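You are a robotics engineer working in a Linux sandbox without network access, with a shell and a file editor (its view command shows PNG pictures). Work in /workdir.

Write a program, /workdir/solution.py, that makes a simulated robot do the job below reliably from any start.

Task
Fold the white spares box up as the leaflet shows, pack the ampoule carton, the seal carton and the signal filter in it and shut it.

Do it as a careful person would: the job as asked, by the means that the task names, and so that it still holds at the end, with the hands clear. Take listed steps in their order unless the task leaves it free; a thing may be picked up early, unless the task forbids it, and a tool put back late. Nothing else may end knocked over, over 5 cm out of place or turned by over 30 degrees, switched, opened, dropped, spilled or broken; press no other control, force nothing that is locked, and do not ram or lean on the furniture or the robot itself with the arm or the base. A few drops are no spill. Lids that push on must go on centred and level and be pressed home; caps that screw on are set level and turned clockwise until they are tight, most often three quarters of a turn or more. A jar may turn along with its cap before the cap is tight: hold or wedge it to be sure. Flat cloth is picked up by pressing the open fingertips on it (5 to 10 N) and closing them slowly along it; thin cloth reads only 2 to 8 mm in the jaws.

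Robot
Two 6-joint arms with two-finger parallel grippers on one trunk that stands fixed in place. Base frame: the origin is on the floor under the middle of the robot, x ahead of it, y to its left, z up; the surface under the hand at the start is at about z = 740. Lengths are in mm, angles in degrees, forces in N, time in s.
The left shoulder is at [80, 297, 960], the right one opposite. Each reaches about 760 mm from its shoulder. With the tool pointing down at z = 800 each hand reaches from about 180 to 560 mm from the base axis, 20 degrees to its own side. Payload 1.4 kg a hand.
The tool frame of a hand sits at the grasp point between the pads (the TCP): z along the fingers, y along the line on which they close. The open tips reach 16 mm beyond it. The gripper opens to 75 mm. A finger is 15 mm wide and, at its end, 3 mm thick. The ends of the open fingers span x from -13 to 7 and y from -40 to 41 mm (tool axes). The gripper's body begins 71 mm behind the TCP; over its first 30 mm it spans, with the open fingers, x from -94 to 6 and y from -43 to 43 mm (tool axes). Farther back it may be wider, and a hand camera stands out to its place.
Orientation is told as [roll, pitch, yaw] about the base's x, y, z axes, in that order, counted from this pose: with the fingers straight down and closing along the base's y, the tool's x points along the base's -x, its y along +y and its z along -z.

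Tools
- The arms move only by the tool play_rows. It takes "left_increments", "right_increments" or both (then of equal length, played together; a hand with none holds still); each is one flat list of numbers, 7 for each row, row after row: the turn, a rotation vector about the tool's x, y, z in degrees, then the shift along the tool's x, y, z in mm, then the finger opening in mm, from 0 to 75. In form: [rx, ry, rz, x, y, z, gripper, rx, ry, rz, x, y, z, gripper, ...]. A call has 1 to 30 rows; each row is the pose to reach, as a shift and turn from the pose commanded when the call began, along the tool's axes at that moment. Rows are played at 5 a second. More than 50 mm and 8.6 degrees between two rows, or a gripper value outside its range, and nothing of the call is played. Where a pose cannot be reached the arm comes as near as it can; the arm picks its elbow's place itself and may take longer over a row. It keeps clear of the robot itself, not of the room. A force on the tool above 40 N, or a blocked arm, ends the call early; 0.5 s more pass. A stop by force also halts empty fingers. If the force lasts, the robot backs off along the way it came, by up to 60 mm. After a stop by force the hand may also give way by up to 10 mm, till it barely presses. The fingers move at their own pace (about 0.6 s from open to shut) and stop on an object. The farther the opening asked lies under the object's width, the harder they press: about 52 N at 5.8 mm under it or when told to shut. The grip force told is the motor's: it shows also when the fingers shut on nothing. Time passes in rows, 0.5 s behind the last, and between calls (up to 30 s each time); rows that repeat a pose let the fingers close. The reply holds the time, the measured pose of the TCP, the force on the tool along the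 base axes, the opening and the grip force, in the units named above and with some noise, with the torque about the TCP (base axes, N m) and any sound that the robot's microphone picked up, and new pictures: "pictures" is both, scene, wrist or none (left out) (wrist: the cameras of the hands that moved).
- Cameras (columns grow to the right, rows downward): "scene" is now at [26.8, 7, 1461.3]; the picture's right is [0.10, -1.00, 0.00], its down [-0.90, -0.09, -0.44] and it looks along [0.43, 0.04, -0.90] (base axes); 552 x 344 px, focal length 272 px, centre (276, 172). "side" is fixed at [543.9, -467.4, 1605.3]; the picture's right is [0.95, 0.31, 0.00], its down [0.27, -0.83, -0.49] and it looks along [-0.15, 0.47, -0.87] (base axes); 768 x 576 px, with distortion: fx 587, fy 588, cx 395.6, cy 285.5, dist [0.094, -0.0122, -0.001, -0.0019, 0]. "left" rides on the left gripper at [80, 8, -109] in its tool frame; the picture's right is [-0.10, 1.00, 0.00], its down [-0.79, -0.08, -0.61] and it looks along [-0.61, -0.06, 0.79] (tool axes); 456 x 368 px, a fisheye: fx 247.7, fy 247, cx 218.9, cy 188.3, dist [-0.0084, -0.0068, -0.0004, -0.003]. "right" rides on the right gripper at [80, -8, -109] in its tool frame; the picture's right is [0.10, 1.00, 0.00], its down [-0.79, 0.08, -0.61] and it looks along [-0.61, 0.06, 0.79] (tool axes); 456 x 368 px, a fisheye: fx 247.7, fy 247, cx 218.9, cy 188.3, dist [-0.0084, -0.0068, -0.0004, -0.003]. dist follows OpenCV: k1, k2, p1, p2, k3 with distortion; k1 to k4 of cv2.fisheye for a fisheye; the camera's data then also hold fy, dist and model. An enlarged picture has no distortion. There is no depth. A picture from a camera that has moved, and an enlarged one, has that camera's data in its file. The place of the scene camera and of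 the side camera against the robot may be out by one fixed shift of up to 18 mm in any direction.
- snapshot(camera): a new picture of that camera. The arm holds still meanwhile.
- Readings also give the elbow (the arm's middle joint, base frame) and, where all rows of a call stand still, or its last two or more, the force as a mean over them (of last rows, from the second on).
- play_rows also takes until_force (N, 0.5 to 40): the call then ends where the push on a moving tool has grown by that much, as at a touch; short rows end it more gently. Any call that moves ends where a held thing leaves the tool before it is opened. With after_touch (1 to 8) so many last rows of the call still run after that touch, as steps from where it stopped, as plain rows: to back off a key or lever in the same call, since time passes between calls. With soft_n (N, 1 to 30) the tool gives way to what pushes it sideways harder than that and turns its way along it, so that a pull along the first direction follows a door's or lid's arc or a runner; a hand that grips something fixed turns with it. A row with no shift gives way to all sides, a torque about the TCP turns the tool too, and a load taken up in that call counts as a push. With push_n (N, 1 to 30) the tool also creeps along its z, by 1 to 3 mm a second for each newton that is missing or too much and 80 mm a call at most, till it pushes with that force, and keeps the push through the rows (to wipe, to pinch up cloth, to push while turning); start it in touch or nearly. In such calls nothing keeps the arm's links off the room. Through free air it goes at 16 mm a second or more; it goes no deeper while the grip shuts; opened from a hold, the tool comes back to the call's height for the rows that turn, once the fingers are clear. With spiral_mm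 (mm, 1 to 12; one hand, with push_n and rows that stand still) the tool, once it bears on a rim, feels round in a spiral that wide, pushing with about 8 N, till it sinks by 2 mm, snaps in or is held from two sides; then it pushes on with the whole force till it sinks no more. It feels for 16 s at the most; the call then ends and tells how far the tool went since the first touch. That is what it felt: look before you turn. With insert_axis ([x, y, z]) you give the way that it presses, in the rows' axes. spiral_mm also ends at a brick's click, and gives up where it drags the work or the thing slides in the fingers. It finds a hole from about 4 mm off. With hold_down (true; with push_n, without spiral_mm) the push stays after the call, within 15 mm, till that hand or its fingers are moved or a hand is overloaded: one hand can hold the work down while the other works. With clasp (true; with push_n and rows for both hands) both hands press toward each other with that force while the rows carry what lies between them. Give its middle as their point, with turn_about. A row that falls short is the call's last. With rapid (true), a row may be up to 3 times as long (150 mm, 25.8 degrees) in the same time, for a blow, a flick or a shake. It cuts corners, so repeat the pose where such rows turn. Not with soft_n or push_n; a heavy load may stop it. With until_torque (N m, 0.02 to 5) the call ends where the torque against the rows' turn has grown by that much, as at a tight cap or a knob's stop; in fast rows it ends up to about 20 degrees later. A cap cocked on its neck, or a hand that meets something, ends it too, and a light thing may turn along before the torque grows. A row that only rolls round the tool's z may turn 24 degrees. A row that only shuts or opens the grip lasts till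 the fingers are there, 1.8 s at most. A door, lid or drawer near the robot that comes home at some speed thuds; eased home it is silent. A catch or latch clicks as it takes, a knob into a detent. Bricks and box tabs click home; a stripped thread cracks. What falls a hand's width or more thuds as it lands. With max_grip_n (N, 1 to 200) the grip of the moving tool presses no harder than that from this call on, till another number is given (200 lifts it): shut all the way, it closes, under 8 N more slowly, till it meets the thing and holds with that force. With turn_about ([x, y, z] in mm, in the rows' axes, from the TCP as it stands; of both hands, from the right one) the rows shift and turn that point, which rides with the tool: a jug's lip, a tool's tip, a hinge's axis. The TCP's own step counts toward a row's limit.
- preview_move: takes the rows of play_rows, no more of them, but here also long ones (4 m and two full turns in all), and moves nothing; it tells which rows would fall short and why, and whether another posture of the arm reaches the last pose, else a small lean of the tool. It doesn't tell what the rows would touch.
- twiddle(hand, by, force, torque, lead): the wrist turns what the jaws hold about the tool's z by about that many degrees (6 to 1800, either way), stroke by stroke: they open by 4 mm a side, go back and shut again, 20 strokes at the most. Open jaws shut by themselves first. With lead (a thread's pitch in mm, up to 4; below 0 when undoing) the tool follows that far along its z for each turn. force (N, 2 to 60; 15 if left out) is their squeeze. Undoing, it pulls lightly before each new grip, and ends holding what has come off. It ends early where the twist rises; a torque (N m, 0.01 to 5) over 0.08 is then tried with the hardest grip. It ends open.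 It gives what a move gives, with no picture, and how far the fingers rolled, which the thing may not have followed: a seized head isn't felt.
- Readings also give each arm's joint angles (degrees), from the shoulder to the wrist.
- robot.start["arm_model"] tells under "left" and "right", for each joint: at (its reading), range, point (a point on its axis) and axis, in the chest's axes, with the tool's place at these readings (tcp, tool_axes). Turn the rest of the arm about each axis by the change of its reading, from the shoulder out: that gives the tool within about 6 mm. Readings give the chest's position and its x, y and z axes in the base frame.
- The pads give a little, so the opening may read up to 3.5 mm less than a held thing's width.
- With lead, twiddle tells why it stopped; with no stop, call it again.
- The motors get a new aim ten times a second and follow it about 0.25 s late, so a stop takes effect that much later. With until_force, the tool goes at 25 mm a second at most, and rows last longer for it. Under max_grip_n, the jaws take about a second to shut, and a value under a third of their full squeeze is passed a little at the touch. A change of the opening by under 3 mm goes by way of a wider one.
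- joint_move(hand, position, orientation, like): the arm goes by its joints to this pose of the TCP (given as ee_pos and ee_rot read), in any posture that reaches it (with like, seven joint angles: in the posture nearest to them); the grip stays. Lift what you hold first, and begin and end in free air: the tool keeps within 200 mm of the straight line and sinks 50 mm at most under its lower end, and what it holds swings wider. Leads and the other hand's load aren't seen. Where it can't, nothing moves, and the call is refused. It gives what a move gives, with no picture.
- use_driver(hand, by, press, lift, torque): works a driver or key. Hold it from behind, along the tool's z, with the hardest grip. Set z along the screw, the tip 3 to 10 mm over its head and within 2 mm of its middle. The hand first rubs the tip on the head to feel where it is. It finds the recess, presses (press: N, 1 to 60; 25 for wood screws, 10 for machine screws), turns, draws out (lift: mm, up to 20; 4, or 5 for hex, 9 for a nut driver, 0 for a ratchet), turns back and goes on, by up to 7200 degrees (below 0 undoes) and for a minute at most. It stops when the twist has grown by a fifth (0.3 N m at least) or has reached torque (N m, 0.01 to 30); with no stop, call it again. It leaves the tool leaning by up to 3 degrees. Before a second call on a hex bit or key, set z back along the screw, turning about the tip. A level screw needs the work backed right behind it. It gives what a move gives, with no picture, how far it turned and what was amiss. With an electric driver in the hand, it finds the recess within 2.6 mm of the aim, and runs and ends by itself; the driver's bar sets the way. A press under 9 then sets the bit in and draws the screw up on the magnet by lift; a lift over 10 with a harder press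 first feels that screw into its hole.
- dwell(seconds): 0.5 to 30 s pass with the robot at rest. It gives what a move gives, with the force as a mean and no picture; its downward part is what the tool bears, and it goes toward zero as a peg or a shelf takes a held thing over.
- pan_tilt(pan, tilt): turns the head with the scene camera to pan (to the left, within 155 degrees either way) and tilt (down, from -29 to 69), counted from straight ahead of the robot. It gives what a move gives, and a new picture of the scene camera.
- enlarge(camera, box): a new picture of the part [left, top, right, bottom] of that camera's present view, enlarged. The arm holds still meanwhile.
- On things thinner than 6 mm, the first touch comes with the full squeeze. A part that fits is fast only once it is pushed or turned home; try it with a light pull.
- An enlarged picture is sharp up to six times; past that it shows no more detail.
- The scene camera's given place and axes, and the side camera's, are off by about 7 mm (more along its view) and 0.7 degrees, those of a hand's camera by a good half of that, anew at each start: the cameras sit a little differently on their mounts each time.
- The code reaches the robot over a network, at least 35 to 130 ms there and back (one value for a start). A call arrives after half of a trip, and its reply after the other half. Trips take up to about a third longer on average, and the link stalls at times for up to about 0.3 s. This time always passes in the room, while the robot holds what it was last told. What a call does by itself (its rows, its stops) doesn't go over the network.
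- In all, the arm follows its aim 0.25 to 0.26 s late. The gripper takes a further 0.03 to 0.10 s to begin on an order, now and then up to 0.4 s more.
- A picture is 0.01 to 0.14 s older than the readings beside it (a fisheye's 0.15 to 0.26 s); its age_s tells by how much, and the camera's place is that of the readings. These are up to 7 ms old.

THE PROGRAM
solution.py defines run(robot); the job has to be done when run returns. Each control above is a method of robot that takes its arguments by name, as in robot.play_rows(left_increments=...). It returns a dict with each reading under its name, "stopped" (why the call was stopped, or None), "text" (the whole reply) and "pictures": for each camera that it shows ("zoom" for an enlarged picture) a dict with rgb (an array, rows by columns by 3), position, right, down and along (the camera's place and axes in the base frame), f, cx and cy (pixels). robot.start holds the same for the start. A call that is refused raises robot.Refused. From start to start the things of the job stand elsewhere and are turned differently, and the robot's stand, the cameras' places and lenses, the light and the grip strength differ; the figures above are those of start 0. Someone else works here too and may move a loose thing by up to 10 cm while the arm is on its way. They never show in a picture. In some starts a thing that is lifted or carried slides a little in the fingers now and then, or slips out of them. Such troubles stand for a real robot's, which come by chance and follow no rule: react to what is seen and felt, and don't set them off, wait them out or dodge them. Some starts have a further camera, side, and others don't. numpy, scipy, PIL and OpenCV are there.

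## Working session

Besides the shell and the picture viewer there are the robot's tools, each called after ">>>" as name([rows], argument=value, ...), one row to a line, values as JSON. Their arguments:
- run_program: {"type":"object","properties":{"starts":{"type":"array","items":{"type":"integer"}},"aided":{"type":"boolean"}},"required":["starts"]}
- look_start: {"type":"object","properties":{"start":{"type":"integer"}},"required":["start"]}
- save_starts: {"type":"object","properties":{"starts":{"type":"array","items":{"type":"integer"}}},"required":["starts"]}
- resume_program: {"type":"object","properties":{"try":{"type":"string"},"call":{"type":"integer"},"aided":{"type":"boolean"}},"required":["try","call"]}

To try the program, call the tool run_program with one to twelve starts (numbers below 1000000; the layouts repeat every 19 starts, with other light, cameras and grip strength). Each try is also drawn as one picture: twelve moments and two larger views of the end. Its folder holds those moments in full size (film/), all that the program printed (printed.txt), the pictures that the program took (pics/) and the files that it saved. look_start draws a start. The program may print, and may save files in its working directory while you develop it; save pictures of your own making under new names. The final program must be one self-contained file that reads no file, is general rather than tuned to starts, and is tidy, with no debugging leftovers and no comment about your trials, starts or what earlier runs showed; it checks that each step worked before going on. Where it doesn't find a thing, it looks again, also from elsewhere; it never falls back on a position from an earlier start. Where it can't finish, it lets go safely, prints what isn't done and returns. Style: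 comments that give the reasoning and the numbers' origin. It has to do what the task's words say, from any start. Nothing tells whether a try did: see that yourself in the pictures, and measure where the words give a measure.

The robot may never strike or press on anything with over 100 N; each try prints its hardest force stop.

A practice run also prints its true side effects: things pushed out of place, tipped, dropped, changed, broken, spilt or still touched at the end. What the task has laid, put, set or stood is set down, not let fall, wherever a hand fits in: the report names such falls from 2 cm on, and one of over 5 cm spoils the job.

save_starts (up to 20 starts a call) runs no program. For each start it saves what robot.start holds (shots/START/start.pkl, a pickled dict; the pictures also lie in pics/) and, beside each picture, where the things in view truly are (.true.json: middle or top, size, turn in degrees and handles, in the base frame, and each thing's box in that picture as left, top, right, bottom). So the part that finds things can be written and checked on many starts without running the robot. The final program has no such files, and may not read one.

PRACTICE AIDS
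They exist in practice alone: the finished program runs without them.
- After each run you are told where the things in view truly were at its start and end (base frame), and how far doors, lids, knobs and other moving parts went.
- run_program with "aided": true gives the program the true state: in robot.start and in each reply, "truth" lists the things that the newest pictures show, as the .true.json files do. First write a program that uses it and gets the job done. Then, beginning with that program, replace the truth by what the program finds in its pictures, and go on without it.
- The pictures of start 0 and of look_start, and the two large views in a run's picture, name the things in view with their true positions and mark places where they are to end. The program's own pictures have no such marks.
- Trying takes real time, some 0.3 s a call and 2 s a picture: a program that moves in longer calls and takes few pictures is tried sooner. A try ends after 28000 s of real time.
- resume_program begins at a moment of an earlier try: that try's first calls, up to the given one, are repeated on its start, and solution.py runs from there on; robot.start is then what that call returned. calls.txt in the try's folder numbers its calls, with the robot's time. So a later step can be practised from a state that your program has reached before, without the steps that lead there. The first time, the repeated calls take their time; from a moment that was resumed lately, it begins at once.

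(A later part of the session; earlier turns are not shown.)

```bash
cd /workdir; X=; ./l4 56 19 turn_ears roll_front | grep -v resync | head -20; echo; ./l4 56 28 turn_ears | grep -v resync | sed -n '9,26p'; echo; ./l4 56 3 raise_sides | grep -v resync | sed -n '2,16p'; echo; ./l4 56 2 prepare raise_sides | grep -v -E "resync|^cal|look" | sed -n '6,16p'
```

```text
MARK turn_ears_in 362 505
 look31 [337 68 0] y-174 s-=89 s+=85 TRUE s+=89 fe+=-16 be-=-4 be+=-16 | 326 62 y-173
 > left hand out of reach, approached as far as the arm can: row 3 (row 3: the arm would meet the robot's body; short by 13 mm and 0 degrees)
TROUBLE the left hand was stopped on its way s+=89 fe+=-16 be-=-4 | 326 62 y-173
 look32 [337 62 -0] y-174 s-=86 fe-=-4 s+=87 fe+=110? TRUE fe-=-4 fe+=-16 | 326 58 y-173
 look33 [337 61 0] y-173 s-=86 fe-=-4 s+=87 fe+=110 TRUE s-=84 fe-=-4 be-=-5 be+=-16 | 326 58 y-173
front ear- l t558 [-86 -47 32] F [ 0 -1 3] g 2 52 s-=89 fe-=153 be-=-5 be+=-16 | 327 58 y-173
 look34 [336 62 0] y-173 s-=85 fe-=89 s+=88 fe+=110 TRUE s-=85 fe-=88 be-=-5 be+=-16 bw=-1 lid=1 | 327 58 y-173
arrange () fine True fits 24 target [365 70.] 180 score 15
move_box left ['side-', -20, -1] room 30
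 look35 [336 59 -0] y-174 s-=84 fe-=89 s+=88 fe+=110 TRUE s-=85 s+=89 fe-=88 be-=-5 bw=-1 | 327 59 y-174
 look36 [366 67 -0] y180 s-=84 fe-=88 s+=88 fe+=110 TRUE s-=85 s+=88 fe-=88 fe+=-16 be-=-5 | 356 66 y-179
 look37 [365 69 -0] y-179 s-=85 fe-=89 s+=88 fe+=110 be+=-14 TRUE s-=85 s+=88 fe-=88 fe+=-16 be+=-16 | 356 66 y-179
back ear+ r t610 [91 43 31] F [-1 -6 -0 ] g 2 52 s-=85 s+=89 fe-=88 fe+=-16 be+=160 fw=-6 top=2 iw=3 bw=2 | 353 66 744 y180 t2
 look38 [363 70 -0 ] y179 s-=86 fe-=89 s+=88 fe+=110 be+=93 TRUE s-=85 s+=89 fe-=88 fe+=-16 be+=94 fw=-1 | 353 66 y180
 look39 [365 69 -0] y178 s-=84 fe-=90 be-=-4 s+=88 fe+=110 be+=94 TRUE s-=85 fe-=88 fe+=-16 be-=-5 be+=94 fw=-1 | 353 66 y180
back ear- r t639 [-74 53 30] F [3 5 1] g 2 52 s-=88 fe-=88 fe+=-16 be-=147 be+=94 | 348 67 y178
 look40 [359 71 0] y177 s-=85 fe-=89 be-=88 s+=88 fe+=110 be+=93 TRUE s-=85 fe-=88 fe+=-16 be-=88 be+=94 | 348 67 y178
MARK roll_front 444 660

 look63 [372 -69 0] y-0 s-=84 fe-=93 s+=84 TRUE s+=83 fe+=-1 be-=-7 be+=-1 fw=1 bw=-1 | 359 -70 y0
front ear+ r t931 [ 73 -53 29] F [-0 -3 2] g 2 59 s+=87 fe+=142 be-=-7 be+=-1 | 353 -69 y-3
 look64 [365 -67 0] y-2 s-=84 fe-=93 s+=84 fe+=83 TRUE s+=84 fe+=82 be-=-7 be+=-1 | 353 -69 y-3
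arrange () fine False fits -0 target [375 -25.] 0 score 11
move_box left ['side-', 20, 1] room 26
 look65 [363 -69 0] y-2 s-=86 fe-=93 s+=84 fe+=82 TRUE s-=86 s+=84 fe-=91 fe+=82 be-=-7 | 352 -69 y-3
 look66 [369 -31 -0 ] y-1 s-=86 fe-=93 s+=84 fe+=82 TRUE s-=86 s+=83 fe-=91 fe+=81 be-=-7 | 357 -31 y-2
 look67 [368 -29 -0] y-1 s-=85 fe-=93 be-=-6 s+=84 fe+=83 TRUE s-=86 s+=83 fe-=91 fe+=81 be-=-7 | 357 -31 y-2
back ear- l t983 [-95 42 22] F [-2 -0 0] g 1 59 s-=90 s+=83 fe-=91 fe+=81 be-=161 fw=-4 top=1 iw=2 bw=1 | 353 -31 743 y-1 t1
 look68 [366 -29 0] y-0 s-=85 fe-=93 be-=93 s+=84 fe+=83 TRUE s-=86 fe-=91 fe+=81 be-=94 be+=-1 fw=-2 | 353 -31 y-1
 look69 [365 -30 0] y-0 s-=85 fe-=93 be-=94 s+=84 fe+=83 TRUE s+=83 fe-=91 fe+=81 be-=94 be+=-1 fw=-2 | 353 -31 y-1
back ear+ l t1011 [42 64 25] F [-0 1 3] g 3 59 s+=78 fe-=91 fe+=81 be-=94 be+=125 bw=-1 | 326 -42 y12 t1
 look70 [353 -40 0] y7 s-=85 fe-=93 be-=94 s+=77 fe+=83 be+=76 TRUE s+=76 fe-=91 fe+=81 be-=94 be+=76 | 340 -40 y7
arrange () fine False fits -31 target [375 -25.] 0 score 11
move_box left ['side-', -20, 1] room 24
 look71 [349 -40 0] y7 s-=86 fe-=93 be-=93 s+=77 fe+=82 be+=76 TRUE s-=86 s+=76 fe-=91 fe+=81 be-=94 be+=76 | 340 -39 y7
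 look72 [364 -29 0] y-1 s-=87 fe-=93 be-=94 s+=76 fe+=82 be+=76 TRUE s-=86 s+=76 fe-=91 fe+=81 be-=94 be+=76 | 352 -28 y-1
 look73 [364 -28 0] y-1 s-=85 fe-=93 be-=94 s+=76 fe+=83 be+=76 TRUE s+=76 fe-=91 fe+=81 be-=94 be+=76 | 352 -28 y-1

crease side+ left -55 -1 room 10
 look5 [285 54 -0] y-1 TRUE | 276 56 y0
side+ land 18 t184 [18 2 -2] N 25 Fe 4 g 75 0 lag 64 s+=0 | 276 56
side+ shut 65 t185 [17 1 -2] N 23 Fe -5 g 66 1 lag 70 s+=0 | 278 56
side+ shut 62 t187 [17 1 -2] N 24 Fe -5 g 63 0 lag 70 s+=0 | 278 56
side+ shut 59 t188 [17 1 -2] N 23 Fe -5 g 61 8 lag 71 s+=0 | 278 56
side+ roll 56 t193 [17 1 28] N 22 Fe -5 g 55 0 lag 112 s+=1 | 278 56
 look6 [287 55 -0] y-1 TRUE | 277 56 y0
side+ land 18 t200 [18 2 -2] N 25 Fe 4 g 74 0 lag 63 s+=1 | 277 56
side+ shut 65 t201 [16 1 -2] N 26 Fe -4 g 66 6 lag 71 s+=1 | 280 56
side+ roll 61 t206 [15 1 29] N 22 Fe -6 g 60 0 lag 114 s+=1 | 281 56
 look7 [288 55 -0] y-1 TRUE | 279 56 y0
side+ land 18 t213 [18 2 -2 ] N 27 Fe 3 g 74 0 lag 64 s+=1 | 279 56
side+ shut 65 t214 [18 1 -2] N 24 Fe -2 g 67 5 lag 71 s+=1 | 281 56
side+ roll 62 t219 [18 1 28] N 22 Fe -6 g 60 0 lag 111 s+=1 | 281 56

draw_near signal filter right -20 room 6
 > stopped in row 10 (right hand): the arm was blocked (arm near the robot's body)
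TROUBLE the right hand was stopped on its way | 283 9 y-16
 item signal filter [ 186 -327] 82 t136 ('TRUE', [237, 529, 750], -36, 0)
draw_near signal filter right -20 room 6
 > right hand out of reach, approached as far as the arm can: row 9 (row 9: the arm would meet the robot's body; short by 13 mm and 2 degrees)
TROUBLE the right hand was stopped on its way | 283 9 y-16
 > right hand out of reach, approached as far as the arm can: row 4 (row 4: the arm would meet the robot's body; short by 3 mm and 5 degrees)
 > right hand out of reach, approached as far as the arm can: row 1 (row 1: the arm would meet the robot's body; short by 5 mm and 5 degrees)
 > right hand out of reach, approached as far as the arm can: row 1 (row 1: the arm would meet the robot's body; short by 7 mm and 4 degrees)
 > right hand out of reach, approached as far as the arm can: row 3 (row 3: the arm would meet the robot's body; short by 8 mm and 4 degrees)
```

```bash
cd /workdir; ls; cat src/ORDER; wc -l src/*.py
```

```text
e1.py
ed.py
exp.py
exp_ear.py
exp_pinch.py
geo.py
l2
l3
l4
ld.py
lg
lg2
lib.py
mk
mont.py
old
pics
rect.py
runs
sheet.py
shots
sm
solution.py
src
start0
summ.py
sv.py
sv2.py
t.py
t2.py
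t3.py
t_a.py
t_b.py
t_pv.py
t_ramp.py
t_sv.py
t_wig.py
kin box see arm find job move fold steps dev
   318 src/arm.py
   140 src/box.py
    91 src/dev.py
   180 src/find.py
   182 src/fold.py
   193 src/job.py
    60 src/kin.py
   256 src/move.py
   228 src/see.py
   337 src/steps.py
  1985 total
```

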